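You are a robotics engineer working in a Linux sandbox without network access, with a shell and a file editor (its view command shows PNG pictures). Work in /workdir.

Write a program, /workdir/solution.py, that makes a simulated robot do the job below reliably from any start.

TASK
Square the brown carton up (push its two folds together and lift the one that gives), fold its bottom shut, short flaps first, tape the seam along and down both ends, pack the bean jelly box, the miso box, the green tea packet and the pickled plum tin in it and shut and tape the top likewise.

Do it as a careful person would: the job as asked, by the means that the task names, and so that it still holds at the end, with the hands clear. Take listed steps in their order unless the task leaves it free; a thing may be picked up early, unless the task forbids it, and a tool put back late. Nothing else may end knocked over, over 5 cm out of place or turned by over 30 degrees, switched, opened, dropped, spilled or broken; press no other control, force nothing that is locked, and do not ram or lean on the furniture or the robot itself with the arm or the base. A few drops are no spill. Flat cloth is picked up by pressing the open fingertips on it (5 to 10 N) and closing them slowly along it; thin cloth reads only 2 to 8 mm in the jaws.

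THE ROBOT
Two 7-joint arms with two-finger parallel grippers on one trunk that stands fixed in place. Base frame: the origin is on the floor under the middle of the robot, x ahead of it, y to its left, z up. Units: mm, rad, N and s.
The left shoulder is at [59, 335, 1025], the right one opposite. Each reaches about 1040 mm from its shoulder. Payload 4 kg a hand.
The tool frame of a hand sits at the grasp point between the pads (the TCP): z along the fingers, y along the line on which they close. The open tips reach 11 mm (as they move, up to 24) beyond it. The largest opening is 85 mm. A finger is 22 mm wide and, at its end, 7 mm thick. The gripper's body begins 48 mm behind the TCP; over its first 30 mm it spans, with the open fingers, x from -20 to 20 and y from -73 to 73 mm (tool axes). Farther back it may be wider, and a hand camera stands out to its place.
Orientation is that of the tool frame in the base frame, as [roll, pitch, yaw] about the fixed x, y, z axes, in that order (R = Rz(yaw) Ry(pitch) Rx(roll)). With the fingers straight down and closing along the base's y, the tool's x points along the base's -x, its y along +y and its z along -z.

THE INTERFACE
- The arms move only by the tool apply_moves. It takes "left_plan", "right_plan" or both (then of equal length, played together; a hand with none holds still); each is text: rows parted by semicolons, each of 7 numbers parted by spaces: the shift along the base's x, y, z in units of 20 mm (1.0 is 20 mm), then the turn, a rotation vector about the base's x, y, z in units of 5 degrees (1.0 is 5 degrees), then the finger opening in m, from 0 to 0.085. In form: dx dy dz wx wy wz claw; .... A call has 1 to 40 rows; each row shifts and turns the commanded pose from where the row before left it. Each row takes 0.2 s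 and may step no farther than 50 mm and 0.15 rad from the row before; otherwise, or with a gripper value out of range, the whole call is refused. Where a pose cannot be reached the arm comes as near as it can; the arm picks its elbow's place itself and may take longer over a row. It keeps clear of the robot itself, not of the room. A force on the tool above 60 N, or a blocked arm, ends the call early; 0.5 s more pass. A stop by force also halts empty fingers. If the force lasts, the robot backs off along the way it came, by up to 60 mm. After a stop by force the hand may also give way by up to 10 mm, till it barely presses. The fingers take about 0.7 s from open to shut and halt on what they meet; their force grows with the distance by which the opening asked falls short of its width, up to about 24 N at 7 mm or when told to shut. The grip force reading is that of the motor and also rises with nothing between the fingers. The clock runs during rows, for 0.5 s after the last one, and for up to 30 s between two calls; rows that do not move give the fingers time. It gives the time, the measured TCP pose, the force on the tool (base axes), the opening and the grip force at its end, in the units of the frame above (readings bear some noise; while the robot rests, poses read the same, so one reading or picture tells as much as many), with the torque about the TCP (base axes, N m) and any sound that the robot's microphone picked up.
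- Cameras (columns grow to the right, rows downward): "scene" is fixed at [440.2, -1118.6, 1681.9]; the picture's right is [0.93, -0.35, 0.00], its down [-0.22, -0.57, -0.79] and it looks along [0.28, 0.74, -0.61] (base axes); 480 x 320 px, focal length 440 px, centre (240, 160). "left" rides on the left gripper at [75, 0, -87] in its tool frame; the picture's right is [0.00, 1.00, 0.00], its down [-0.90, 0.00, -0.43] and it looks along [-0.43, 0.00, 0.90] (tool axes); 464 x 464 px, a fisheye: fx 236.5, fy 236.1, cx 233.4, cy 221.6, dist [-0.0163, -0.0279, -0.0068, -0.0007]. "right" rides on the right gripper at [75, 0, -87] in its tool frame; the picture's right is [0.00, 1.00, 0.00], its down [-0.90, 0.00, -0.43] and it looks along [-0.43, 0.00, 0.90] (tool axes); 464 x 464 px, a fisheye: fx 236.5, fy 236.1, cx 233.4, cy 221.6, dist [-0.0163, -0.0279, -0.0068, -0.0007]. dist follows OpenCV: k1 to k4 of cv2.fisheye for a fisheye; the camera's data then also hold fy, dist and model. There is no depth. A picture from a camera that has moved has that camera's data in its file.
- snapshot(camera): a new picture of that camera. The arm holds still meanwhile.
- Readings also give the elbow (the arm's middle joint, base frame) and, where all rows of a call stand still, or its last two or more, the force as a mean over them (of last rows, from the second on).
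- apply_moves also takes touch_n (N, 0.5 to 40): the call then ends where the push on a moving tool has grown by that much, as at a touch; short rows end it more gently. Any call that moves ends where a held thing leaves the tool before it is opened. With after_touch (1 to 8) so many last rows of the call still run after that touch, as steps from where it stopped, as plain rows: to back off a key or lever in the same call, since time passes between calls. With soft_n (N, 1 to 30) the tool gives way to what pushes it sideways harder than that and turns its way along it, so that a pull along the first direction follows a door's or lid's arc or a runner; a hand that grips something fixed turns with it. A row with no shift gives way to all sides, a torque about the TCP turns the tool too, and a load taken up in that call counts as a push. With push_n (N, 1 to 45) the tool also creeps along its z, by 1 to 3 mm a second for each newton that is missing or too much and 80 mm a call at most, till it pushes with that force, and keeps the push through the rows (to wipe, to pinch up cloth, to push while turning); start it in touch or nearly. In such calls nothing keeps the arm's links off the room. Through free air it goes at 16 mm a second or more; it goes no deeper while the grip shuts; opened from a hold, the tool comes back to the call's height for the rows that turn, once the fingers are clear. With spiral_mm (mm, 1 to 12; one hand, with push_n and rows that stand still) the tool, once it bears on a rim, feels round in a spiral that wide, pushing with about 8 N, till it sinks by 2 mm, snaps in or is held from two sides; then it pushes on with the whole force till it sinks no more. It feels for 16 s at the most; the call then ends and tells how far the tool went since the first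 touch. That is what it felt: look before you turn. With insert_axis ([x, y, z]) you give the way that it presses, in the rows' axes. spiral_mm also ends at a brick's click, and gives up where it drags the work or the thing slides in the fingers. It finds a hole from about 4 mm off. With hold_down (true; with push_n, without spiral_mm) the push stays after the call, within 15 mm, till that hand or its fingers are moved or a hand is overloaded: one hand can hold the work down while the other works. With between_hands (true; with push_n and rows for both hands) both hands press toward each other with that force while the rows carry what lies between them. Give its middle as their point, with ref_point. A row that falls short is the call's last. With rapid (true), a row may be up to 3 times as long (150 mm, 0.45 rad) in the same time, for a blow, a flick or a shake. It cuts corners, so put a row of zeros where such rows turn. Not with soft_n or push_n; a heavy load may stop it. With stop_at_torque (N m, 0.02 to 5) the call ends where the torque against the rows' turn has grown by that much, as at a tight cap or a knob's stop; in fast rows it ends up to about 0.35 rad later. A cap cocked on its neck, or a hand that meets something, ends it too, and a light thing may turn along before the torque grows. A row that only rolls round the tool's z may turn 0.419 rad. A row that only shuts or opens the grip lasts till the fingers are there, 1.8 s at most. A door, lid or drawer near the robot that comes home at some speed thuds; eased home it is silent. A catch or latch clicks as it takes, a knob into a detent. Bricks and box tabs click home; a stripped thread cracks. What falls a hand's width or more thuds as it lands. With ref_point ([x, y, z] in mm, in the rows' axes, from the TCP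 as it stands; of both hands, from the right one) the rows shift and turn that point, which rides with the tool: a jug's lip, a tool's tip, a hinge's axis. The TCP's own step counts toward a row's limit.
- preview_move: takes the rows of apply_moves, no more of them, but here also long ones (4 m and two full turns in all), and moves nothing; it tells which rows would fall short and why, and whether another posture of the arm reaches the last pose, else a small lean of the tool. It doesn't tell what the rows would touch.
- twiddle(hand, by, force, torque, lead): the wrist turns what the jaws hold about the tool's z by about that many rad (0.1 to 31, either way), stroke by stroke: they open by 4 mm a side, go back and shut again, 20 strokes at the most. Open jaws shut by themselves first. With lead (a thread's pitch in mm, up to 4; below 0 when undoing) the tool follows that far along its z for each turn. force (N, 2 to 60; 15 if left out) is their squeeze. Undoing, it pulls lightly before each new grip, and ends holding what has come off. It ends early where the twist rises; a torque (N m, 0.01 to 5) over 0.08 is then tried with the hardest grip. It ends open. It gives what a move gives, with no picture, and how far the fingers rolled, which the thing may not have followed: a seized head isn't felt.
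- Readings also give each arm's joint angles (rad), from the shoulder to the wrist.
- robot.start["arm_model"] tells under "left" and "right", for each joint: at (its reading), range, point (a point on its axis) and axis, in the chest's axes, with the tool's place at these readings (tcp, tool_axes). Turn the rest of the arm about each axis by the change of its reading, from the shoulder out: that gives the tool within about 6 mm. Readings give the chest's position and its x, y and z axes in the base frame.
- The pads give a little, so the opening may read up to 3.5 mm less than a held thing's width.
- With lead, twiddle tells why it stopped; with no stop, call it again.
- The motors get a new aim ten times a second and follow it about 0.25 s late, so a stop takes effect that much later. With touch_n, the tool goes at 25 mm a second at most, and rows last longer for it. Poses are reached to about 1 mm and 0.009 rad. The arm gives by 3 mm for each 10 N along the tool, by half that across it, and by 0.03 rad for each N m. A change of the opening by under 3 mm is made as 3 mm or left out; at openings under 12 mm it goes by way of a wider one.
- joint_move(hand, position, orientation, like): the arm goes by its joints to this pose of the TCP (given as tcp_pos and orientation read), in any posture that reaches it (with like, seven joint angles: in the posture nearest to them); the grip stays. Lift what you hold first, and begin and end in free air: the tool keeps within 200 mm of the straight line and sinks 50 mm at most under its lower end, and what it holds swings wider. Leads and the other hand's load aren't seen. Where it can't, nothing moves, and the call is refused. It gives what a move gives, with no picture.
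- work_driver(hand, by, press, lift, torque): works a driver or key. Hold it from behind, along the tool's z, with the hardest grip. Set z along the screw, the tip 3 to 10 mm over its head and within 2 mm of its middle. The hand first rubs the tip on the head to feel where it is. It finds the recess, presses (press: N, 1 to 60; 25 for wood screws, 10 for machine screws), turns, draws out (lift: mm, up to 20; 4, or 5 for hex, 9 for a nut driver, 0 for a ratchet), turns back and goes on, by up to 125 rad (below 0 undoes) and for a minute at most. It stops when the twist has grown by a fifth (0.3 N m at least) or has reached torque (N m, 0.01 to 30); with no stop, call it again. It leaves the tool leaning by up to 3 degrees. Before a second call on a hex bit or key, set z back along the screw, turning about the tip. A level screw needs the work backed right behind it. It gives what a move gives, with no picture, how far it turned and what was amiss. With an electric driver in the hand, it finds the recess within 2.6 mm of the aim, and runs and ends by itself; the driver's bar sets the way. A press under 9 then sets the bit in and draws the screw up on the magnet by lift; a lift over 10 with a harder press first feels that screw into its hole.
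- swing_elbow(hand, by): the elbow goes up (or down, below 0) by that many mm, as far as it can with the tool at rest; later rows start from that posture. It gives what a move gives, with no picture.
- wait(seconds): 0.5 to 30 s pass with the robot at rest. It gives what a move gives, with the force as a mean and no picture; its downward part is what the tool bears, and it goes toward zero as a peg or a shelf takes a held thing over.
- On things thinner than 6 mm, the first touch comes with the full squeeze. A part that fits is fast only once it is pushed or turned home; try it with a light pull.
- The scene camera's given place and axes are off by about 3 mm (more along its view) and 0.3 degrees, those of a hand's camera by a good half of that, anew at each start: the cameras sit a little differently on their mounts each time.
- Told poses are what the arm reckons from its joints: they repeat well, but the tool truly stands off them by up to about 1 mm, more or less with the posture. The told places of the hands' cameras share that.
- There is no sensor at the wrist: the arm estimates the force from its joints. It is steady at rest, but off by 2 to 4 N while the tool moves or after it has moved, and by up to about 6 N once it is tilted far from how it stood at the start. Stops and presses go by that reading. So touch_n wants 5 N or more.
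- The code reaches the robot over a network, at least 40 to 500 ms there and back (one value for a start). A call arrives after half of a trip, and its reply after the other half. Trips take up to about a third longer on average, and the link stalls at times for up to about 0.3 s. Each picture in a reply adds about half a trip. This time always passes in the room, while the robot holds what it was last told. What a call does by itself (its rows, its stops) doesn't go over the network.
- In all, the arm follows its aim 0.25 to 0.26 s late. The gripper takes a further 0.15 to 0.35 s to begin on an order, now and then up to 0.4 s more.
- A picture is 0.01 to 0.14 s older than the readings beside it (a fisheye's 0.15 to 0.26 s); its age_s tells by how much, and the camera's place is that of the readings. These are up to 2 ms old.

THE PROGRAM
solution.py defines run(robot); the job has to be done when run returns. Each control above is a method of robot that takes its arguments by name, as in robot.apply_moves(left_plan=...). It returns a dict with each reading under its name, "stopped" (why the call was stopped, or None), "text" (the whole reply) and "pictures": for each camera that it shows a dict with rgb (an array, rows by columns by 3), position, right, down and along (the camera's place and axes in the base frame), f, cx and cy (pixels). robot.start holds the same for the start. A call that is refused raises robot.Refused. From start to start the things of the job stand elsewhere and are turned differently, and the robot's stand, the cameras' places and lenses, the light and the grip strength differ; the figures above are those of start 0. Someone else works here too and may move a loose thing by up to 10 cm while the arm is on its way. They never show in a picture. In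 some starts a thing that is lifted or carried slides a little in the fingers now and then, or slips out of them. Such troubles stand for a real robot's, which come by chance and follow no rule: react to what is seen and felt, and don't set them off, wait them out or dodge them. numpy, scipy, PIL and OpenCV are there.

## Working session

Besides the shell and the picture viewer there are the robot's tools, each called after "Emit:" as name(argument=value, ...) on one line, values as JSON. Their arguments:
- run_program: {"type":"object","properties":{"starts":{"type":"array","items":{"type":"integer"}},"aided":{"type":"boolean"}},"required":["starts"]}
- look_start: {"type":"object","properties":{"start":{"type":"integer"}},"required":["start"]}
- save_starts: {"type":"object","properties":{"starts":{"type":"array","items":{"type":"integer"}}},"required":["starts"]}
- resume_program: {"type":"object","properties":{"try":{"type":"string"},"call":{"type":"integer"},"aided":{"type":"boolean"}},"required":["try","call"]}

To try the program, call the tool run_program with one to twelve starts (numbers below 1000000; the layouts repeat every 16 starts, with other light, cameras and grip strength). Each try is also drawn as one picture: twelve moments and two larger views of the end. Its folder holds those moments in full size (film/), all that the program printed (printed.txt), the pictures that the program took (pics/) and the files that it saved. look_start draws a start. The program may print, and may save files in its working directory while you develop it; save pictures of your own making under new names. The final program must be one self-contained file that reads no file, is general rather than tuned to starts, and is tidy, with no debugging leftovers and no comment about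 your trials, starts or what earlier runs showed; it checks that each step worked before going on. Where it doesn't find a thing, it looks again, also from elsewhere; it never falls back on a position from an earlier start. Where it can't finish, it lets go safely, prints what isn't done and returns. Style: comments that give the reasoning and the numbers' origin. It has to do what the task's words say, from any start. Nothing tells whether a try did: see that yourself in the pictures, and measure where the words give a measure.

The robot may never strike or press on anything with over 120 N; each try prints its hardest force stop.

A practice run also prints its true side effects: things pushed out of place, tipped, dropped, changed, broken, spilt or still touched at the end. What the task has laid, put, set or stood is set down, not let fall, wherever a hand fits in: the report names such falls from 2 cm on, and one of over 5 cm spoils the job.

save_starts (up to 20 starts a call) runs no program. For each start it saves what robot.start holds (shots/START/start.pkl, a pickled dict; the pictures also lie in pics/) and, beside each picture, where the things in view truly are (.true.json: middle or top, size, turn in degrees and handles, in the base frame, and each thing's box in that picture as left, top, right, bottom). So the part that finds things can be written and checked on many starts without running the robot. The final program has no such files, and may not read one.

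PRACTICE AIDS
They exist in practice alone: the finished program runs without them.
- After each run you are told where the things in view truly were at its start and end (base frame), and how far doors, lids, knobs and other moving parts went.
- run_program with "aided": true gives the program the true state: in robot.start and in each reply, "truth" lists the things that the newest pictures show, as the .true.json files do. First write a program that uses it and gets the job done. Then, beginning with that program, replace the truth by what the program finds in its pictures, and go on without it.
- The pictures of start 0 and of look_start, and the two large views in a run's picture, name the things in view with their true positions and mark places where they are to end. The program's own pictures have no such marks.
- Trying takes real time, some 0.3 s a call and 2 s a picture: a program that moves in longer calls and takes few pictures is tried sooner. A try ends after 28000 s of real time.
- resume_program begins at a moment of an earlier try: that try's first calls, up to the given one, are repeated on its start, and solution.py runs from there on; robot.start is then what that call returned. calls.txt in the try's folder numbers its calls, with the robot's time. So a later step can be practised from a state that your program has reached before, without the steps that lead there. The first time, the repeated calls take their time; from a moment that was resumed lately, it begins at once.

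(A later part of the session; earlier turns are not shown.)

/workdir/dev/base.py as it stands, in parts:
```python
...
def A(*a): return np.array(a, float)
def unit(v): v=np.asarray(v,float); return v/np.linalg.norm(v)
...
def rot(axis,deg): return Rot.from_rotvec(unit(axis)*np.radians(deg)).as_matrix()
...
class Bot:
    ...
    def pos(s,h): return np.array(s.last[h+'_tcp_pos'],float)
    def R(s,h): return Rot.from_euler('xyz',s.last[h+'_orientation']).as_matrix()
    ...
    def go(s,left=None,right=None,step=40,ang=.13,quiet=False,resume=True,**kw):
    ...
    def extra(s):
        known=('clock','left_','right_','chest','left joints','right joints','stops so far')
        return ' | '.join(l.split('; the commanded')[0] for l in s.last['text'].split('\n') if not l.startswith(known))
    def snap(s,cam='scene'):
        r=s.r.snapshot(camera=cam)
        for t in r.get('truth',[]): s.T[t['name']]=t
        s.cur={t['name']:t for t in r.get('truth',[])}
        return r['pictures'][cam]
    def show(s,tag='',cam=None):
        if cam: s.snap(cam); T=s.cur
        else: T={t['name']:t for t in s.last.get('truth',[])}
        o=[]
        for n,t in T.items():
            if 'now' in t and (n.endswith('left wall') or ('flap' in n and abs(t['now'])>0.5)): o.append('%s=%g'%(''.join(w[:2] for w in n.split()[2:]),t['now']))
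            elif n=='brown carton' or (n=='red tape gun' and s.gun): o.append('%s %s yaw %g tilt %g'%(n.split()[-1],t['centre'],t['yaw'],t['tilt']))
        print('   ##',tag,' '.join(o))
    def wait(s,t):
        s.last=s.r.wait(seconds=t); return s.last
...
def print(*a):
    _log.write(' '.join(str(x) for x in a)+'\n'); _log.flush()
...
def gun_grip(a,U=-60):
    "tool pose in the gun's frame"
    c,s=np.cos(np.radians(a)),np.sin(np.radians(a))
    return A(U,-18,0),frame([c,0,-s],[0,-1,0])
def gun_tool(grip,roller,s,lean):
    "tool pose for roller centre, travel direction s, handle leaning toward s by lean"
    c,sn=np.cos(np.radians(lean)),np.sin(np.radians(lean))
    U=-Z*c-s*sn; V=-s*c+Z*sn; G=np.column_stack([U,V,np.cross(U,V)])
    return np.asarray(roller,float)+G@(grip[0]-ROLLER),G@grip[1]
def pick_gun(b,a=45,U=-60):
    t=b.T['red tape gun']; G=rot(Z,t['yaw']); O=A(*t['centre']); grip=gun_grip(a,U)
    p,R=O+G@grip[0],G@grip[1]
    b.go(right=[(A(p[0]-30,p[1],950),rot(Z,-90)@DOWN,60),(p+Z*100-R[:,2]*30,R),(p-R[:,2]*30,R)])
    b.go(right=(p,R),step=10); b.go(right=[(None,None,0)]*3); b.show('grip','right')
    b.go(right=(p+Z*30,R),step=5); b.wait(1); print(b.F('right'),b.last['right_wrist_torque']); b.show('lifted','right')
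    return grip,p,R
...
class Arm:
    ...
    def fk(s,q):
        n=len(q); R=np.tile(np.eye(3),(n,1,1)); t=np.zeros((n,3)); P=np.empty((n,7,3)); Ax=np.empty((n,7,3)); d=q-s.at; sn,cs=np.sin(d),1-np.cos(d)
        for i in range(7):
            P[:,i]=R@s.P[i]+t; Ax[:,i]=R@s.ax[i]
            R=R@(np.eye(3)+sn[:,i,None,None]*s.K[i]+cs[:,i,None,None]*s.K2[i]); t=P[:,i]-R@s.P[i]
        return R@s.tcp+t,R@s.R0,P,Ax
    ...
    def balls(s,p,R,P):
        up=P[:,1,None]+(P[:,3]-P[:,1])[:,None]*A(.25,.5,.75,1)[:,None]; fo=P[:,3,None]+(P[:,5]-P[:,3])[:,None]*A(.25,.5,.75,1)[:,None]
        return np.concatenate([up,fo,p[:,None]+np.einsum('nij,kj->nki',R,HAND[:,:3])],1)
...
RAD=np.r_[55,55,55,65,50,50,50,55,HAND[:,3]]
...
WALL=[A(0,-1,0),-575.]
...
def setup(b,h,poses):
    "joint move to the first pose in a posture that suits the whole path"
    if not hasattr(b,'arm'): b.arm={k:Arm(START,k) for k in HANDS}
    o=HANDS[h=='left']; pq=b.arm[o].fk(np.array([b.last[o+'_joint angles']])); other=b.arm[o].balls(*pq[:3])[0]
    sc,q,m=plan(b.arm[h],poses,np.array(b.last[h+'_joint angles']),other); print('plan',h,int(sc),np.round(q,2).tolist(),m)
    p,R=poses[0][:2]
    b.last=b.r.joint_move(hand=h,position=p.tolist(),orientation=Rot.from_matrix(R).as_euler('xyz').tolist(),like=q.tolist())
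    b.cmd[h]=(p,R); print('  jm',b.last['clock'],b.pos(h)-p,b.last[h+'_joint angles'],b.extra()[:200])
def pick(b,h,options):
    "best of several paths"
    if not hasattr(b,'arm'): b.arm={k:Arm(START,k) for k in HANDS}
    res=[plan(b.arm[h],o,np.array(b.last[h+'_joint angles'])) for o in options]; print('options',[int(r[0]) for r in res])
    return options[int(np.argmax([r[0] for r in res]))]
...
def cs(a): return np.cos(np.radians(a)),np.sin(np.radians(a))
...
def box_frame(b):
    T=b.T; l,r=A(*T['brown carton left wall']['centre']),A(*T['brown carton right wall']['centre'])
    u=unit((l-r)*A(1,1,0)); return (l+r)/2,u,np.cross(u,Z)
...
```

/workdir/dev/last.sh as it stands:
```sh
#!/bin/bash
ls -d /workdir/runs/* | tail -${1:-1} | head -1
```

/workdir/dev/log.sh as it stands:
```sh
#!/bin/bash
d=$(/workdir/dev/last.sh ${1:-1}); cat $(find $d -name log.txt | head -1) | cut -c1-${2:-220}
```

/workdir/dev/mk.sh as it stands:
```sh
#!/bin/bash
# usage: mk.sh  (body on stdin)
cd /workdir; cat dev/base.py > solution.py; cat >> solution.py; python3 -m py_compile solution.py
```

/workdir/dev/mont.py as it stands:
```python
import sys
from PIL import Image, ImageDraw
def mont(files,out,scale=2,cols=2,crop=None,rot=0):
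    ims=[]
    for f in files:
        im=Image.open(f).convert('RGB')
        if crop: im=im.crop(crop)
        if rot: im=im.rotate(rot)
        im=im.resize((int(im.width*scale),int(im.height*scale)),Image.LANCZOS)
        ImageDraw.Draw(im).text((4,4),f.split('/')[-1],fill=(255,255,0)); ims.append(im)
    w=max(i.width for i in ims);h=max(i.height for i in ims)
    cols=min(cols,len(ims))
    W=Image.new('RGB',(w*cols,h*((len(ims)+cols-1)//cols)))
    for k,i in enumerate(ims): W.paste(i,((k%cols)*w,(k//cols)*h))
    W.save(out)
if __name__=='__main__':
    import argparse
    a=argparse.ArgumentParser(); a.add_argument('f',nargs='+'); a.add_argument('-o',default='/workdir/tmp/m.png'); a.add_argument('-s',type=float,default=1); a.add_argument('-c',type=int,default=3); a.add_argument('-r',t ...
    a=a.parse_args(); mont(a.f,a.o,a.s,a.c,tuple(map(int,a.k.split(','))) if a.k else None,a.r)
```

Emit:
resume_program(try="runs/016_start4", call=44, aided=true)

```text
start 4: the program ran to its end; ended at 161 s after 17 calls; force stops 0; side effects: carton back bottom is still touched; carton front bottom is still touched; tape gun is still touched; picture: runs/018_start4/film.png
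truly, at the start (base frame, mm): brown carton middle [657.0, -30.0, 742.0], turned -94.0 degrees; bean jelly box middle [741.0, 259.0, 758.0], turned -91.0 degrees; brown carton inside top [613.0, -27.0, 818.0], turned -94.0 degrees; miso box middle [664.0, 301.0, 764.0], turned -91.0 degrees; green tea packet middle [582.0, 302.0, 762.0], turned -91.0 degrees; pickled plum tin middle [618.0, 205.0, 765.0], turned -91.0 degrees; brown carton back bottom flap middle [558.0, -173.0, 751.0], turned to 0.0 degrees (shut 90.0, open 0.0); brown carton front bottom flap middle [569.0, -24.0, 742.0], turned to 0.0 degrees (shut 90.0, open 0.0); brown carton back wall middle [647.0, -180.0, 751.0], turned to 178.0 degrees (shut 90.0, open 0.0); green tray middle [659.0, 261.0, 747.0], turned -91.0 degrees; brown carton left bottom flap middle [575.0, 11.0, 748.0], turned to 0.0 degrees (shut 90.0, open 0.0); brown carton left wall middle [660.0, 5.0, 748.0], turned to 2.0 degrees (shut 90.0, open 0.0); brown carton back top flap middle [735.0, -186.0, 751.0], turned to 0.0 degrees (shut 90.0, open 0.0); brown carton front top flap middle [746.0, -36.0, 742.0], turned to 0.0 degrees (shut 90.0, open 0.0); brown carton left top flap middle [745.0, -1.0, 748.0], turned to 0.0 degrees (shut 90.0, open 0.0); red tape gun middle [705.0, -434.0, 769.0], turned -8.0 degrees
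truly, at the end (base frame, mm): brown carton middle [576.0, -27.0, 866.0], turned -103.0 degrees; bean jelly box middle [741.0, 259.0, 758.0], turned -91.0 degrees; brown carton inside top [651.0, -44.0, 911.0], turned -103.0 degrees; miso box middle [664.0, 301.0, 764.0], turned -91.0 degrees; green tea packet middle [582.0, 302.0, 762.0], turned -91.0 degrees; pickled plum tin middle [620.0, 194.0, 770.0], turned -41.0 degrees; brown carton left bottom flap middle [668.0, 29.0, 913.0], turned to 89.6 degrees (shut 90.0, open 0.0); brown carton back bottom flap middle [689.0, -49.0, 918.0], turned to 88.1 degrees (shut 90.0, open 0.0); brown carton front bottom flap middle [613.0, -36.0, 918.0], turned to 88.4 degrees (shut 90.0, open 0.0); red tape gun middle [711.0, -435.0, 964.0], turned -8.0 degrees; brown carton left wall middle [676.0, 67.0, 866.0], turned to 91.5 degrees (shut 90.0, open 0.0); brown carton back wall middle [726.0, -57.0, 866.0], turned to 88.5 degrees (shut 90.0, open 0.0); brown carton right bottom flap middle [634.0, -114.0, 913.0], turned to 89.6 degrees (shut 90.0, open 0.0); brown carton left top flap middle [676.0, 67.0, 781.0], turned to 0.0 degrees (shut 90.0, open 0.0); brown carton front top flap middle [576.0, -27.0, 778.0], turned to -0.1 degrees (shut 90.0, open 0.0); brown carton back top flap middle [726.0, -57.0, 778.0], turned to 1.1 degrees (shut 90.0, open 0.0)
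truly, parts that move: brown carton back bottom flap turns from 90 (shut) to 0 (open) degrees: 0 at the start, 0 to 88.1 on the way, 88.1 at the end; brown carton front bottom flap turns from 90 (shut) to 0 (open) degrees: 0 at the start, 0 to 88.4 on the way, 88.4 at the end; brown carton back wall turns from 90 (shut) to 0 (open) degrees: 178 at the start, 88.5 to 178 on the way, 88.5 at the end; brown carton left bottom flap turns from 90 (shut) to 0 (open) degrees: 0 at the start, 0 to 89.6 on the way, 89.6 at the end; brown carton left wall turns from 90 (shut) to 0 (open) degrees: 2 at the start, 2 to 91.5 on the way, 91.5 at the end; brown carton back top flap turns from 90 (shut) to 0 (open) degrees: 0 at the start, 0 to 1.1 on the way, 1.1 at the end; brown carton front top flap turns from 90 (shut) to 0 (open) degrees: 0 at the start, -0.1 to 0.8 on the way, -0.1 at the end; brown carton left top flap turns from 90 (shut) to 0 (open) degrees: 0 at the start, 0 to 0 on the way, 0 at the end
```

```bash
cd /workdir; dev/log.sh 1 300; tail -n 2 $(dev/last.sh)/calls.txt
```

```text
[658.5 -40.5 866. ] [0. 1. 0.]
options [144, 144]
plan left 144 [0.29, 0.38, 0.05, 1.49, -0.7, 0.94, 1.81] {'reach': 200, 'joint': 144, 'wall': 195, 'table': 246, 'wrist': 222, 'other': 155}
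  jm 129.0 [-0.2 -0.1 -0.3] [0.237, 0.38, -0.026, 1.485, -0.67, 0.923, 1.789] 
options [50, 45, 50, 44]
plan right 50 [-0.26, 1.36, -1.84, 0.54, -2.39, -1.47, 1.13] {'reach': 200, 'joint': 50, 'wall': 636, 'table': 184, 'wrist': 314, 'other': 153}
  jm 131.1 [-0.2  0.1  0.8] [-0.258, 1.36, -1.833, 0.532, -2.391, -1.475, 1.127] 
133.1 L [584.4  30.8 997.1] err [0.1 0.9 0. ] 0.3deg F [-0.6 -0.1 -0.2] gap 50.4 0.2 el [ 251  295 1398] 
133.1 R [758.9 -44.6 996.8] err [-0.5 -0.  -0.4] 0.2deg F [-2.9 -0.7  1.7] gap 0.0 17.9 el [ 466 -425 1082] 
136.7 L [635.6  28.3 984.7] err [-12.3  -1.    7.2] 2.3deg F [-25.5   6.7  15. ] gap 56.0 13.9 el [ 288  285 1375] 
136.7 R [698.8 -41.6 978.9] err [ 14.5 -11.2  11.2] 2.3deg F [20.9 -7.1 12.4] gap 0.0 17.9 el [ 444 -496 1073] 
   ## 45 carton [573.0, -33.0, 866.0] yaw -100 tilt 90 babofl=24.1 frbofl=23.9 lebofl=82.7 ribofl=82.7 lewa=89.9 batofl=1.1
139.3 L [661.8  27.  936.1] err [ 0.5 -1.1  7.5] 0.5deg F [-2.4  1.3 11.3] gap 50.9 1.1 el [ 377  264 1293] 
139.3 R [682.8 -40.8 939. ] err [-0.5 -1.   4.1] 0.6deg F [-2.8 -2.9  5.7] gap 0.0 17.6 el [ 439 -509 1049] 
   ## shut carton [576.0, -27.0, 866.0] yaw -103 tilt 90 babofl=88.1 lebofl=89.6 frbofl=87.6 lewa=91.5 ribofl=89.6 batofl=1.1
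142.1 R [ 675.4 -190.6 1039. ] err [-1.3 -0.1 -0.2] 0.1deg F [-3.8 -1.5  0.8] gap 0.0 18.1 el [ 393 -577 1095] 
[-1.7  1.4 10.2]
   ## held carton [576.0, -27.0, 866.0] yaw -103 tilt 90 lebofl=89.6 frbofl=87.7 babofl=87.7 lewa=91.5 ribofl=89.6 batofl=1.1
plan right 70 [-0.6, 1.11, -1.37, 0.94, -2.05, -1.69, 2.67] {'reach': 200, 'joint': 70, 'wall': 908, 'table': 120, 'wrist': 418, 'other': 370}
  jm 149.5 [ 0.1  0.2 -0.6] [-0.597, 1.11, -1.367, 0.948, -2.059, -1.681, 2.672] 
151.1 R [ 657.9 -445.6  809. ] err [-0.4 -0.2 -0.6] 0.2deg F [-0.4  0.  -0.5] gap 54.7 0.1 el [ 376 -577 1152] 
153.2 R [ 657.9 -445.6  769. ] err [-0.1  0.2 -0.4] 0.2deg F [-0.1  0.2 -0.7] gap 54.7 0.0 el [ 381 -580 1132] 
155.1 R [ 657.9 -445.6  769. ] err [-0.3  0.2 -0.2] 0.2deg F [ 0.4 -0.2 -0.5] gap 22.1 24.5 el [ 380 -581 1132] 
   ## grip carton [576.0, -27.0, 866.0] yaw -103 tilt 90 lebofl=89.6 gun [705.0, -434.0, 769.0] yaw -7 tilt 0 frbofl=88.3 babofl=88.1 lewa=91.5 ribofl=89.6 batofl=1.1
160.3 R [ 657.9 -445.6  989. ] err [-0.2  0.8 -0.1] 0.2deg F [-0.9 -0.5 -4.6] gap 22.1 25.1 el [ 362 -533 1235] 
   ## lifted carton [576.0, -27.0, 866.0] yaw -103 tilt 90 lebofl=89.6 babofl=88.1 frbofl=88.4 gun [711.0, -435.0, 964.0] yaw -8 tilt 33 lewa=91.5 ribofl=89.6 batofl=1.1
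60 160.3 s apply_moves
61 160.4 s snapshot
```

```bash
cd /workdir
cat >> dev/base.py <<'EOF'
def true_grip(b):
    t=b.T['red tape gun']; G=rot(Z,t['yaw'])@rot(Y,t['tilt']); return G.T@(b.pos('right')-A(*t['centre'])),G.T@b.R('right')
EOF
dev/mk.sh <<'EOF'
def run(robot):
    b=Bot(robot); b.gun=True; b.snap('right'); b.snap('scene'); grip=true_grip(b); print(grip)
    c=A(651,-42,0); u=unit(A(.225,.974,0)); top=920.5
    b.go(left=(b.pos('left')-Z*16,None),step=3)
    E=c-u*113.2+Z*top
    def P(p,lean): return gun_tool(grip,p,u,lean)
    def wall(h,pre,lean): return P(E-Z*h-u*(12-pre),lean)
    def edge(a,pre,lean): return P(E+(12-pre)*(-u*cs(a)[0]+Z*cs(a)[1]),lean)
    def on(x,pre,lean): return P(E+u*x+Z*(12-pre),lean)
    path=[P(E-u*80+Z*60,-30),wall(50,-20,-30),wall(50,12,-30),wall(0,12,-30),edge(45,10,-15),edge(90,8,0),on(80,8,10)]
    setup(b,'right',path); b.show('ready','right')
    b.go(right=path[1],step=15); b.go(right=path[2],step=3); b.wait(1); b.show('press','right'); b.snap('scene'); print(b.last['right_wrist_torque'])
    b.go(right=path[3],step=4); b.show('up','right'); b.snap('scene')
    b.go(right=path[4:6],step=3,ang=.05); b.show('edge','right'); b.snap('scene')
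    b.go(right=path[6],step=5); b.show('top','right'); b.snap('scene')
EOF
```

```text
(no output)
```

Emit:
resume_program(try="runs/018_start4", call=61, aided=true)

```text
start 4: the program crashed; ended at 163 s after 4 calls; force stops 0; side effects: carton back bottom is still touched; carton front bottom is still touched; tape gun is still touched; picture: runs/019_start4/film.png
truly, at the start (base frame, mm): brown carton middle [657.0, -30.0, 742.0], turned -94.0 degrees; bean jelly box middle [741.0, 259.0, 758.0], turned -91.0 degrees; brown carton inside top [613.0, -27.0, 818.0], turned -94.0 degrees; miso box middle [664.0, 301.0, 764.0], turned -91.0 degrees; green tea packet middle [582.0, 302.0, 762.0], turned -91.0 degrees; pickled plum tin middle [618.0, 205.0, 765.0], turned -91.0 degrees; brown carton back bottom flap middle [558.0, -173.0, 751.0], turned to 0.0 degrees (shut 90.0, open 0.0); brown carton front bottom flap middle [569.0, -24.0, 742.0], turned to 0.0 degrees (shut 90.0, open 0.0); brown carton back wall middle [647.0, -180.0, 751.0], turned to 178.0 degrees (shut 90.0, open 0.0); green tray middle [659.0, 261.0, 747.0], turned -91.0 degrees; brown carton left bottom flap middle [575.0, 11.0, 748.0], turned to 0.0 degrees (shut 90.0, open 0.0); brown carton left wall middle [660.0, 5.0, 748.0], turned to 2.0 degrees (shut 90.0, open 0.0); brown carton back top flap middle [735.0, -186.0, 751.0], turned to 0.0 degrees (shut 90.0, open 0.0); brown carton front top flap middle [746.0, -36.0, 742.0], turned to 0.0 degrees (shut 90.0, open 0.0); brown carton left top flap middle [745.0, -1.0, 748.0], turned to 0.0 degrees (shut 90.0, open 0.0); red tape gun middle [705.0, -434.0, 769.0], turned -8.0 degrees
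truly, at the end (base frame, mm): brown carton middle [578.0, -28.0, 866.0], turned -103.0 degrees; bean jelly box middle [741.0, 259.0, 758.0], turned -91.0 degrees; brown carton inside top [652.0, -45.0, 911.0], turned -103.0 degrees; miso box middle [664.0, 301.0, 764.0], turned -91.0 degrees; green tea packet middle [582.0, 302.0, 762.0], turned -91.0 degrees; pickled plum tin middle [620.0, 194.0, 770.0], turned -41.0 degrees; brown carton left bottom flap middle [670.0, 29.0, 913.0], turned to 90.0 degrees (shut 90.0, open 0.0); brown carton front bottom flap middle [615.0, -36.0, 917.0], turned to 90.3 degrees (shut 90.0, open 0.0); brown carton back bottom flap middle [691.0, -49.0, 917.0], turned to 90.3 degrees (shut 90.0, open 0.0); red tape gun middle [711.0, -435.0, 965.0], turned -8.0 degrees; brown carton left wall middle [678.0, 66.0, 866.0], turned to 91.5 degrees (shut 90.0, open 0.0); brown carton back wall middle [728.0, -58.0, 866.0], turned to 88.5 degrees (shut 90.0, open 0.0); brown carton right bottom flap middle [636.0, -114.0, 913.0], turned to 90.0 degrees (shut 90.0, open 0.0); brown carton left top flap middle [678.0, 66.0, 781.0], turned to 0.0 degrees (shut 90.0, open 0.0); brown carton front top flap middle [577.0, -27.0, 778.0], turned to -1.6 degrees (shut 90.0, open 0.0); brown carton back top flap middle [727.0, -57.0, 778.0], turned to 2.5 degrees (shut 90.0, open 0.0)
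truly, parts that move: brown carton back bottom flap turns from 90 (shut) to 0 (open) degrees: 0 at the start, 0 to 90.3 on the way, 90.3 at the end; brown carton front bottom flap turns from 90 (shut) to 0 (open) degrees: 0 at the start, 0 to 90.3 on the way, 90.3 at the end; brown carton back wall turns from 90 (shut) to 0 (open) degrees: 178 at the start, 88.5 to 178 on the way, 88.5 at the end; brown carton left bottom flap turns from 90 (shut) to 0 (open) degrees: 0 at the start, 0 to 90 on the way, 90 at the end; brown carton left wall turns from 90 (shut) to 0 (open) degrees: 2 at the start, 2 to 91.5 on the way, 91.5 at the end; brown carton back top flap turns from 90 (shut) to 0 (open) degrees: 0 at the start, 0 to 2.5 on the way, 2.5 at the end; brown carton front top flap turns from 90 (shut) to 0 (open) degrees: 0 at the start, -1.6 to 0.8 on the way, -1.6 at the end; brown carton left top flap turns from 90 (shut) to 0 (open) degrees: 0 at the start, 0 to 0 on the way, 0 at the end
Traceback (most recent call last):
  File "solution.py", line 273, in run
    setup(b,'right',path); b.show('ready','right')
    ~~~~~^^^^^^^^^^^^^^^^
  File "solution.py", line 176, in setup
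    b.last=b.r.joint_move(hand=h,position=p.tolist(),orientation=Rot.from_matrix(R).as_euler('xyz').tolist(),like=q.tolist())
           ~~~~~~~~~~~~~~^^^^^^^^^^^^^^^^^^^^^^^^^^^^^^^^^^^^^^^^^^^^^^^^^^^^^^^^^^^^^^^^^^^^^^^^^^^^^^^^^^^^^^^^^^^^^^^^^^^^
Refused: it found no way there; nothing moved
```

```bash
cd /workdir; dev/log.sh 1 300; d=$(dev/last.sh); tail -n 2 $d/calls.txt; ls $d/pics/*.png | tail -n 12
```

```text
(array([-56.7, -17.5,  -7.5]), array([[ 0.8,  0. ,  0.5],
       [ 0. , -1. , -0. ],
       [ 0.5,  0. , -0.8]]))
162.7 L [662.8  26.  927.3] err [ 0.9 -0.6 13.4] 0.5deg F [-2.3  2.5 25.3] gap 52.8 5.6 el [ 378  266 1293] 
plan right 43 [-1.15, 1.06, -2.12, 2.12, -1.31, -1.21, -1.8] {'reach': 200, 'joint': 43, 'wall': 507, 'table': 223, 'wrist': 364, 'other': 49}
63 160.8 s snapshot
64 162.7 s apply_moves
/workdir/runs/019_start4/pics/085_right.png
/workdir/runs/019_start4/pics/086_right.png
/workdir/runs/019_start4/pics/087_scene.png
```

```bash
cd /workdir; python3 - <<'EOF'
s=open('dev/base.py').read()
i=s.index("    p,R=poses[0][:2]\n    b.last=b.r.joint_move"); j=s.index("def pick(b,h,options)")
s=s[:i]+'''    transit(b,h,q,other,poses[0][:2])
GUN=A((-130,-18,0,25),(-80,-18,0,22),(38,9,0,62),(100,-25,0,35),(140,-48,0,30))
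def transit(b,h,q1,other,end):
    arm=b.arm[h]; q0=np.array(b.last[h+'_joint angles']); rng=np.random.default_rng(0)
    held=getattr(b,'held',None) if h=='right' else None
    def clear(q):
        p,R,P,_=arm.fk(q); B=arm.balls(p,R,P); r=RAD
        if held is not None: B=np.concatenate([B,p[:,None]+np.einsum('nij,kj->nki',R,(GUN[:,:3]-held[0])@held[1])],1); r=np.r_[r,GUN[:,3]]
        B=np.concatenate([B,p[:,None]],1); r=np.r_[r,45]
        m=np.minimum((B@WALL[0]-WALL[1]-r).min(1),(B[...,2]-r-830).min(1))
        m=np.minimum(m,(np.linalg.norm(B[:,:,None]-other[None,None],axis=3)-r[:,None]-RAD).min((1,2)))
        m=np.minimum(m,(np.linalg.norm(B[:,8:]-P[:,1,None],axis=2)-r[8:]-90).min(1))
        m=np.minimum(m,(np.linalg.norm(B-A(655,-40,880),axis=2)-r-150).min(1))
        return m
    need=min(25,clear(np.array([q0,q1])).min()-3)
    def free(a,c): return clear(np.linspace(a,c,int(np.abs(c-a).max()/.06)+2)).min()>need
    path=[q0,q1]
    if not free(q0,q1):
        cand=np.clip((q0+q1)/2+rng.normal(0,1,(1500,7))*rng.uniform(.2,1,(1500,1)),arm.lo+.1,arm.hi-.1); cand=cand[clear(cand)>40]
        cand=cand[np.argsort(np.linalg.norm(cand-q0,axis=1)+np.linalg.norm(cand-q1,axis=1))]
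        path=[q0,next(c for c in cand if free(q0,c) and free(c,q1)),q1]
    qs=[q for a,c in zip(path,path[1:]) for q in np.linspace(a,c,int(np.ceil(np.abs(c-a).max()/.9))+1)[1:]]
    for k,q in enumerate(qs):
        p,R=[x[0] for x in arm.fk(q[None])[:2]] if k<len(qs)-1 else end
        b.last=b.r.joint_move(hand=h,position=p.tolist(),orientation=Rot.from_matrix(R).as_euler('xyz').tolist(),like=q.tolist())
        b.cmd[h]=(p,R); print('  jm',b.last['clock'],b.pos(h)-p,np.round(b.last[h+'_joint angles']-q,2).tolist(),b.extra()[:200])
'''+s[j:]
open('dev/base.py','w').write(s)
EOF
dev/mk.sh <<'EOF'
def run(robot):
    b=Bot(robot); b.gun=True; b.snap('right'); b.snap('scene'); grip=b.held=true_grip(b); print(grip)
    c=A(652,-43,0); u=unit(A(.225,.974,0)); top=920.5
    b.go(left=(b.pos('left')-Z*16,None),step=3)
    E=c-u*113.2+Z*top
    def P(p,lean): return gun_tool(grip,p,u,lean)
    def wall(h,pre,lean): return P(E-Z*h-u*(12-pre),lean)
    def edge(a,pre,lean): return P(E+(12-pre)*(-u*cs(a)[0]+Z*cs(a)[1]),lean)
    def on(x,pre,lean): return P(E+u*x+Z*(12-pre),lean)
    path=[P(E-u*100+Z*80,-30),wall(50,-20,-30),wall(50,12,-30),wall(0,12,-30),edge(45,10,-15),edge(90,8,0),on(80,8,10)]
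    setup(b,'right',path); b.show('ready','right')
    b.go(right=path[1],step=15); b.go(right=path[2],step=3); b.wait(1); b.show('press','right'); b.snap('scene'); print(b.last['right_wrist_torque'])
    b.go(right=path[3],step=4); b.show('up','right'); b.snap('scene')
    b.go(right=path[4:6],step=3,ang=.05); b.show('edge','right'); b.snap('scene')
    b.go(right=path[6],step=5); b.show('top','right'); b.snap('scene')
EOF
```

```text
(no output)
```

Emit:
resume_program(try="runs/018_start4", call=61, aided=true)

```text
start 4: the program ran to its end; ended at 206 s after 23 calls; force stops 0; side effects: carton back bottom is still touched; carton front bottom is still touched; tape gun is still touched; picture: runs/020_start4/film.png
truly, at the start (base frame, mm): brown carton middle [657.0, -30.0, 742.0], turned -94.0 degrees; bean jelly box middle [741.0, 259.0, 758.0], turned -91.0 degrees; brown carton inside top [613.0, -27.0, 818.0], turned -94.0 degrees; miso box middle [664.0, 301.0, 764.0], turned -91.0 degrees; green tea packet middle [582.0, 302.0, 762.0], turned -91.0 degrees; pickled plum tin middle [618.0, 205.0, 765.0], turned -91.0 degrees; brown carton back bottom flap middle [558.0, -173.0, 751.0], turned to 0.0 degrees (shut 90.0, open 0.0); brown carton front bottom flap middle [569.0, -24.0, 742.0], turned to 0.0 degrees (shut 90.0, open 0.0); brown carton back wall middle [647.0, -180.0, 751.0], turned to 178.0 degrees (shut 90.0, open 0.0); green tray middle [659.0, 261.0, 747.0], turned -91.0 degrees; brown carton left bottom flap middle [575.0, 11.0, 748.0], turned to 0.0 degrees (shut 90.0, open 0.0); brown carton left wall middle [660.0, 5.0, 748.0], turned to 2.0 degrees (shut 90.0, open 0.0); brown carton back top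 flap middle [735.0, -186.0, 751.0], turned to 0.0 degrees (shut 90.0, open 0.0); brown carton front top flap middle [746.0, -36.0, 742.0], turned to 0.0 degrees (shut 90.0, open 0.0); brown carton left top flap middle [745.0, -1.0, 748.0], turned to 0.0 degrees (shut 90.0, open 0.0); red tape gun middle [705.0, -434.0, 769.0], turned -8.0 degrees
truly, at the end (base frame, mm): brown carton middle [579.0, -27.0, 866.0], turned -103.0 degrees; bean jelly box middle [741.0, 259.0, 758.0], turned -91.0 degrees; brown carton inside top [654.0, -44.0, 911.0], turned -103.0 degrees; miso box middle [664.0, 301.0, 764.0], turned -91.0 degrees; pickled plum tin middle [620.0, 194.0, 770.0], turned -41.0 degrees; brown carton left bottom flap middle [671.0, 29.0, 913.0], turned to 90.5 degrees (shut 90.0, open 0.0); brown carton front bottom flap middle [616.0, -36.0, 917.0], turned to 90.4 degrees (shut 90.0, open 0.0); brown carton back bottom flap middle [692.0, -49.0, 917.0], turned to 90.3 degrees (shut 90.0, open 0.0); red tape gun middle [635.0, -97.0, 1078.0], turned -125.0 degrees; brown carton left wall middle [679.0, 67.0, 866.0], turned to 91.3 degrees (shut 90.0, open 0.0); brown carton back wall middle [730.0, -58.0, 866.0], turned to 88.7 degrees (shut 90.0, open 0.0); brown carton right bottom flap middle [637.0, -114.0, 913.0], turned to 90.5 degrees (shut 90.0, open 0.0); brown carton front top flap middle [577.0, -27.0, 778.0], turned to -2.2 degrees (shut 90.0, open 0.0); brown carton right wall middle [630.0, -152.0, 866.0], turned to 91.3 degrees (shut 90.0, open 0.0); brown carton right top flap middle [629.0, -152.0, 781.0], turned to -0.0 degrees (shut 90.0, open 0.0); green tray middle [659.0, 261.0, 747.0], turned -91.0 degrees
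truly, parts that move: brown carton back bottom flap turns from 90 (shut) to 0 (open) degrees: 0 at the start, 0 to 90.3 on the way, 90.3 at the end; brown carton front bottom flap turns from 90 (shut) to 0 (open) degrees: 0 at the start, 0 to 90.4 on the way, 90.4 at the end; brown carton back wall turns from 90 (shut) to 0 (open) degrees: 178 at the start, 88.5 to 178 on the way, 88.7 at the end; brown carton left bottom flap turns from 90 (shut) to 0 (open) degrees: 0 at the start, 0 to 90.5 on the way, 90.5 at the end; brown carton left wall turns from 90 (shut) to 0 (open) degrees: 2 at the start, 2 to 91.3 on the way, 91.3 at the end; brown carton back top flap turns from 90 (shut) to 0 (open) degrees: 0 at the start, 0 to 3.5 on the way, 3.5 at the end; brown carton front top flap turns from 90 (shut) to 0 (open) degrees: 0 at the start, -2.6 to 0 on the way, -2.2 at the end; brown carton left top flap turns from 90 (shut) to 0 (open) degrees: 0 at the start, 0 to 0 on the way, 0 at the end
```

```bash
cd /workdir; dev/log.sh 1 300; d=$(dev/last.sh); tail -n 2 $d/calls.txt; python3 dev/mont.py $(ls $d/pics/*.png | tail -n 8) -c 4 -s 0.85
```

```text
(array([-56.7, -17.6,  -7.5]), array([[ 0.8,  0. ,  0.5],
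       [ 0. , -1. , -0. ],
       [ 0.5,  0. , -0.8]]))
162.7 L [662.9  25.9 927.4] err [ 0.9 -0.5 13.3] 0.6deg F [-2.3  2.4 25.4] gap 52.8 5.1 el [ 378  266 1293] 
plan right 43 [-1.22, 1.04, -2.15, 2.07, -1.39, -1.17, -1.71] {'reach': 200, 'joint': 43, 'wall': 508, 'table': 226, 'wrist': 348, 'other': 49}
  jm 166.1 [-0.6  0.1  0.3] [0.0, -0.01, 0.03, -0.0, -0.03, 0.02, 0.01] 
  jm 169.4 [-0.3  0.6  0.7] [-0.0, -0.03, 0.04, -0.0, -0.04, 0.03, 0.01] 
  jm 172.8 [ 0.3 -0.2  0.6] [-0.01, -0.04, 0.04, 0.0, -0.04, 0.05, 0.01] 
  jm 176.2 [0.2 0.2 0.7] [-0.03, -0.06, 0.05, -0.0, -0.04, 0.08, 0.0] 
  jm 179.6 [-0.4  0.1  0.5] [-0.04, -0.04, 0.03, 0.0, -0.02, 0.07, -0.01] 
   ## ready carton [579.0, -28.0, 866.0] yaw -103 tilt 90 lebofl=90 frbofl=90.3 babofl=90.3 gun [578.0, -363.0, 1100.0] yaw 77 tilt 90 ribofl=90 frtofl=-2.5
182.4 R [ 597.8 -310.8 1026.1] err [-1.2 -0.3 -0.3] 0.2deg F [-1.3 -1.2 -3.3] gap 22.1 25.0 el [ 266 -639 1222] 
185.2 R [ 605.  -279.6 1026.1] err [-0.1 -4.8 -0.3] 1.5deg F [-1.9 -7.1 -2.8] gap 22.1 24.9 el [ 295 -610 1232] heard: rip
   ## press carton [579.0, -28.0, 866.0] yaw -103 tilt 90 lebofl=90 frbofl=90.3 babofl=90.3 gun [600.0, -272.0, 968.0] yaw 78 tilt 90 ribofl=90 frtofl=-2.5
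[-0.84, 0.56, 0.4]
191.0 R [ 605.  -279.6 1076.1] err [-0.2 -3.4 -0.1] 1.5deg F [-2.8 -6.8 -2.7] gap 22.4 25.0 el [ 269 -607 1263] heard: rip, rip
   ## up carton [579.0, -27.0, 866.0] yaw -103 tilt 90 lebofl=90 frbofl=90.3 babofl=90.3 gun [600.0, -271.0, 1018.0] yaw 78 tilt 90 ribofl=90
199.4 R [ 626.4 -187.1 1123.2] err [-2.  -0.7 -1.3] 0.2deg F [-1.1 -2.6 -3. ] gap 22.4 25.0 el [ 315 -435 1343] heard: rip
   ## edge carton [579.0, -28.0, 866.0] yaw -103 tilt 90 lebofl=90 frbofl=90.3 babofl=90.3 gun [613.0, -204.0, 1066.0] yaw -138 tilt 89 ribofl=90
205.2 R [ 652.3  -75.  1125.9] err [-1.5  0.3  4.4] 0.5deg F [-1.1 -1.5  4.7] gap 22.1 25.5 el [ 361 -299 1317] heard: rip
   ## top carton [579.0, -27.0, 866.0] yaw -103 tilt 90 lebofl=90.5 frbofl=90.4 babofl=90.3 gun [635.0, -97.0, 1078.0] yaw -125 tilt 86 lewa=91.3 ribofl=90.5 frtofl=-2.2
83 205.3 s snapshot
84 205.5 s snapshot
```

View /workdir/tmp/m.png

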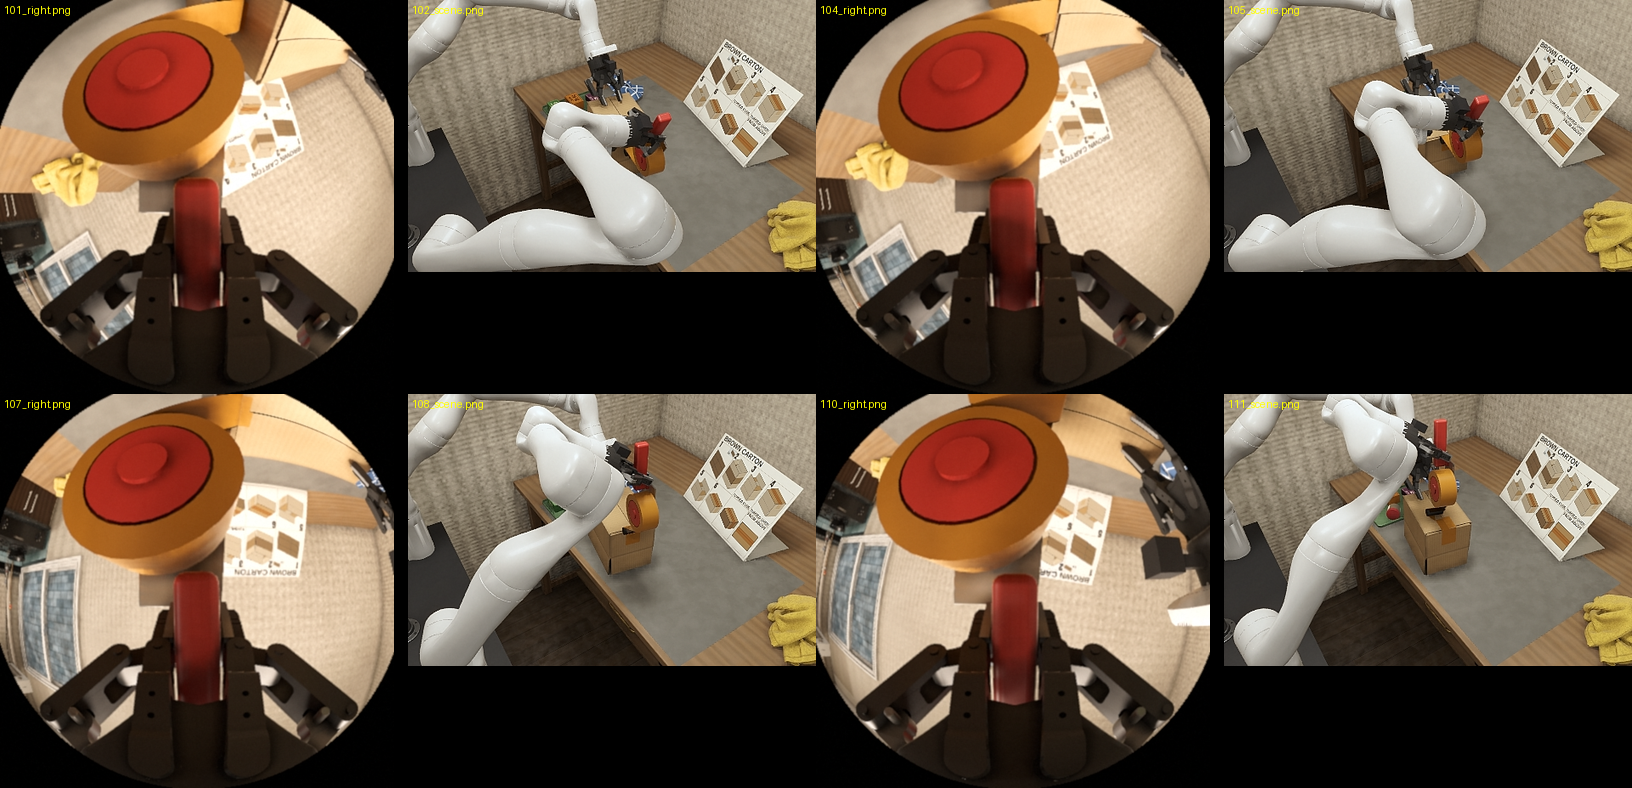

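```bash
cd /workdir; d=$(dev/last.sh); python3 dev/mont.py $d/pics/108_scene.png $d/pics/111_scene.png -c 2 -s 4.5 -k 190,80,310,220
```

```text
(no output)
```

View /workdir/tmp/m.png

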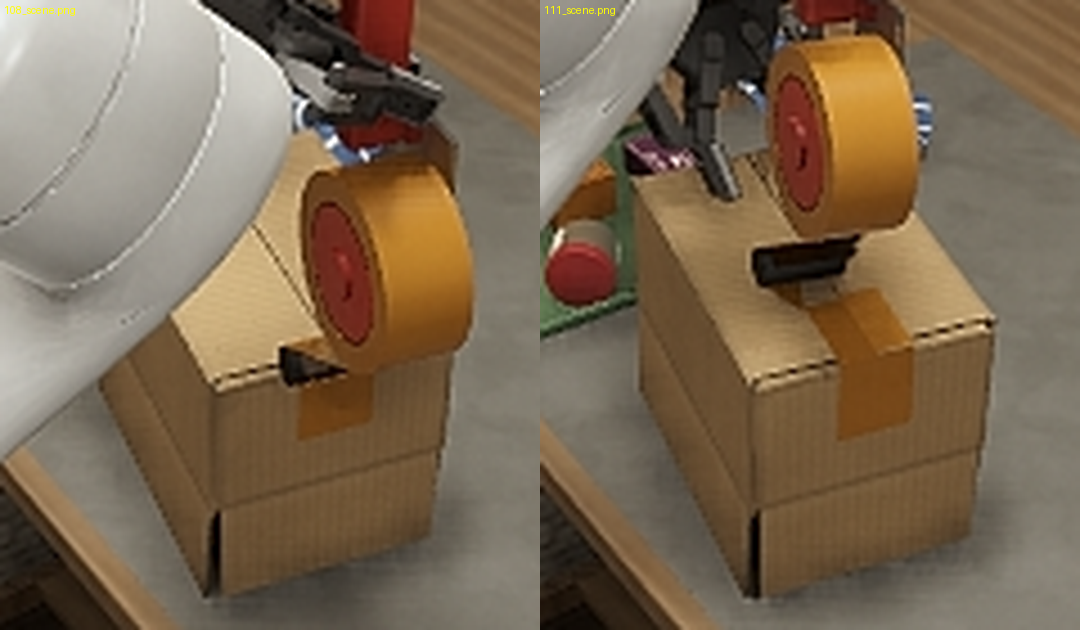

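```bash
cd /workdir
dev/mk.sh <<'EOF'
def run(robot):
    b=Bot(robot); b.gun=True
    grip=(A(-56.7,-17.6,-7.5),gun_grip(57)[1])
    sh=A(-30,-190,0)
    b.go(left=(b.pos('left')-Z*8+sh,None),right=(b.pos('right')-Z*4+sh,None),step=8); b.show('slid','scene'); b.snap('right')
    c,u,v=box_frame(b); print(c,u); c[2]=0; top=920.5
    E=c+u*113.2+Z*top
    def P(p,lean): return gun_tool(grip,p,u,lean)
    def wall(h,pre,lean): return P(E-Z*h+u*(12-pre),lean)
    def edge(a,pre,lean): return P(E+(12-pre)*(u*cs(a)[1]+Z*cs(a)[0]),lean)
    def on(x,pre,lean): return P(E-u*x+Z*(12-pre),lean)
    p=b.pos('left'); b.go(left=[(p+Z*30,None),(A(620,330,1150),None)]); b.show('left gone')
    b.go(right=[on(60,8,25),on(5,8,45)],step=6,ang=.06); b.show('end','scene')
    b.go(right=[edge(30,4,52),edge(60,3,58),edge(90,2,62)],step=3,ang=.05); b.show('round','scene')
    b.go(right=wall(50,3,62),step=4); b.show('down','scene'); b.snap('left')
    for lean in (50,40,30,20):
        b.go(right=wall(50,3,lean),ang=.04); b.show(lean,'left')
    b.go(right=wall(50,-60,20),step=8); b.show('away','left'); b.snap('scene')
EOF
```

```text
(no output)
```

Emit:
resume_program(try="runs/020_start4", call=84, aided=true)

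```text
start 4: the program crashed; ended at 212 s after 3 calls; force stops 0; side effects: carton back bottom is still touched; carton front bottom is still touched; tape gun is still touched; picture: runs/021_start4/film.png
truly, at the start (base frame, mm): brown carton middle [657.0, -30.0, 742.0], turned -94.0 degrees; bean jelly box middle [741.0, 259.0, 758.0], turned -91.0 degrees; brown carton inside top [613.0, -27.0, 818.0], turned -94.0 degrees; miso box middle [664.0, 301.0, 764.0], turned -91.0 degrees; green tea packet middle [582.0, 302.0, 762.0], turned -91.0 degrees; pickled plum tin middle [618.0, 205.0, 765.0], turned -91.0 degrees; brown carton back bottom flap middle [558.0, -173.0, 751.0], turned to 0.0 degrees (shut 90.0, open 0.0); brown carton front bottom flap middle [569.0, -24.0, 742.0], turned to 0.0 degrees (shut 90.0, open 0.0); brown carton back wall middle [647.0, -180.0, 751.0], turned to 178.0 degrees (shut 90.0, open 0.0); green tray middle [659.0, 261.0, 747.0], turned -91.0 degrees; brown carton left bottom flap middle [575.0, 11.0, 748.0], turned to 0.0 degrees (shut 90.0, open 0.0); brown carton left wall middle [660.0, 5.0, 748.0], turned to 2.0 degrees (shut 90.0, open 0.0); brown carton back top flap middle [735.0, -186.0, 751.0], turned to 0.0 degrees (shut 90.0, open 0.0); brown carton front top flap middle [746.0, -36.0, 742.0], turned to 0.0 degrees (shut 90.0, open 0.0); brown carton left top flap middle [745.0, -1.0, 748.0], turned to 0.0 degrees (shut 90.0, open 0.0); red tape gun middle [705.0, -434.0, 769.0], turned -8.0 degrees
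truly, at the end (base frame, mm): brown carton middle [560.0, -120.0, 866.0], turned -102.0 degrees; brown carton inside top [635.0, -137.0, 911.0], turned -102.0 degrees; brown carton back bottom flap middle [674.0, -142.0, 917.0], turned to 90.3 degrees (shut 90.0, open 0.0); brown carton right bottom flap middle [619.0, -207.0, 913.0], turned to 90.0 degrees (shut 90.0, open 0.0); brown carton front bottom flap middle [598.0, -129.0, 917.0], turned to 90.3 degrees (shut 90.0, open 0.0); red tape gun middle [605.0, -287.0, 1068.0], turned -132.0 degrees; brown carton back wall middle [711.0, -150.0, 866.0], turned to 88.7 degrees (shut 90.0, open 0.0); brown carton right wall middle [612.0, -245.0, 866.0], turned to 91.3 degrees (shut 90.0, open 0.0); brown carton left bottom flap middle [652.0, -63.0, 913.0], turned to 90.0 degrees (shut 90.0, open 0.0); brown carton right top flap middle [612.0, -244.0, 782.0], turned to -0.0 degrees (shut 90.0, open 0.0); brown carton front top flap middle [561.0, -121.0, 778.0], turned to 0.3 degrees (shut 90.0, open 0.0)
truly, parts that move: brown carton back bottom flap turns from 90 (shut) to 0 (open) degrees: 0 at the start, 0 to 90.3 on the way, 90.3 at the end; brown carton front bottom flap turns from 90 (shut) to 0 (open) degrees: 0 at the start, 0 to 90.4 on the way, 90.3 at the end; brown carton back wall turns from 90 (shut) to 0 (open) degrees: 178 at the start, 88.5 to 178 on the way, 88.7 at the end; brown carton left bottom flap turns from 90 (shut) to 0 (open) degrees: 0 at the start, 0 to 90.5 on the way, 90 at the end; brown carton left wall turns from 90 (shut) to 0 (open) degrees: 2 at the start, 2 to 2 on the way, 2 at the end; brown carton back top flap turns from 90 (shut) to 0 (open) degrees: 0 at the start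, 0 to 3.5 on the way, 0.8 at the end; brown carton front top flap turns from 90 (shut) to 0 (open) degrees: 0 at the start, -2.6 to 0.3 on the way, 0.3 at the end; brown carton left top flap turns from 90 (shut) to 0 (open) degrees: 0 at the start, 0 to 0 on the way, 0 at the end
Traceback (most recent call last):
  File "solution.py", line 291, in run
    c,u,v=box_frame(b); print(c,u); c[2]=0; top=920.5
          ~~~~~~~~~^^^
  File "solution.py", line 256, in box_frame
    T=b.T; l,r=A(*T['brown carton left wall']['centre']),A(*T['brown carton right wall']['centre'])
                  ~^^^^^^^^^^^^^^^^^^^^^^^^^^
KeyError: 'brown carton left wall'
```

```bash
cd /workdir; dev/log.sh 1 260; d=$(dev/last.sh); tail -n 2 $d/calls.txt; python3 dev/mont.py $(ls $d/pics/*.png | tail -n 10) -c 4 -s 0.85
```

```text
211.2 L [ 634.3 -164.7  932.7] err [ -1.    3.  -15.2] 1.0deg F [0.2 3.4 7.1] gap 87.7 2.0 el [ 370  159 1251] heard: rip
211.2 R [ 620.7 -264.5 1126.3] err [ 1.4  0.1 -7.1] 0.6deg F [ 0.3 -0.4 -3.8] gap 22.1 24.7 el [ 285 -470 1350] heard: rip
   ## slid carton [560.0, -120.0, 866.0] yaw -102 tilt 90 babofl=90.3 ribofl=90 frbofl=90.3 gun [605.0, -287.0, 1068.0] yaw -132 tilt 85 lebofl=90 batofl=0.8
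86 211.3 s snapshot
87 211.5 s snapshot
```

View /workdir/tmp/m.png

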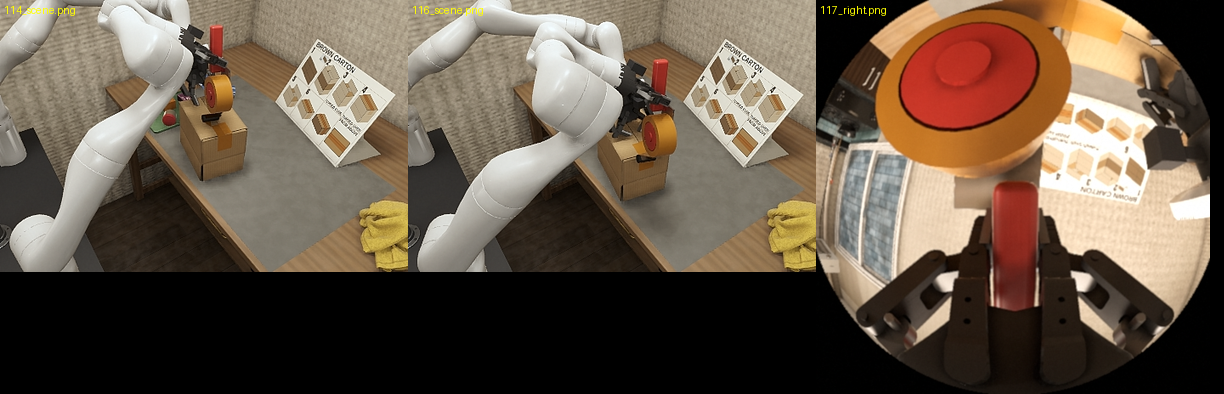

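```bash
cd /workdir; dev/mk.sh <<'EOF'
def run(robot):
    b=Bot(robot); b.gun=True
    grip=(A(-56.7,-17.6,-7.5),gun_grip(57)[1])
    c=A(652,-43,0); u=unit(A(.225,.974,0)); top=920.5; E=c-u*113.2+Z*top
    def on(x,pre,lean): return gun_tool(grip,E+u*x+Z*(12-pre),u,lean)
    b.cmd['right']=on(80,8,10)
    for lean in (-20,-35,-42,-48,-54,-60):
        b.go(right=[on(80,5,a) for a in (lean+4,lean)],ang=.05,step=8); b.show(lean,'scene')
    b.go(right=on(80,-60,-60),step=5); b.show('up','scene'); b.snap('left')
EOF
```

```text
(no output)
```

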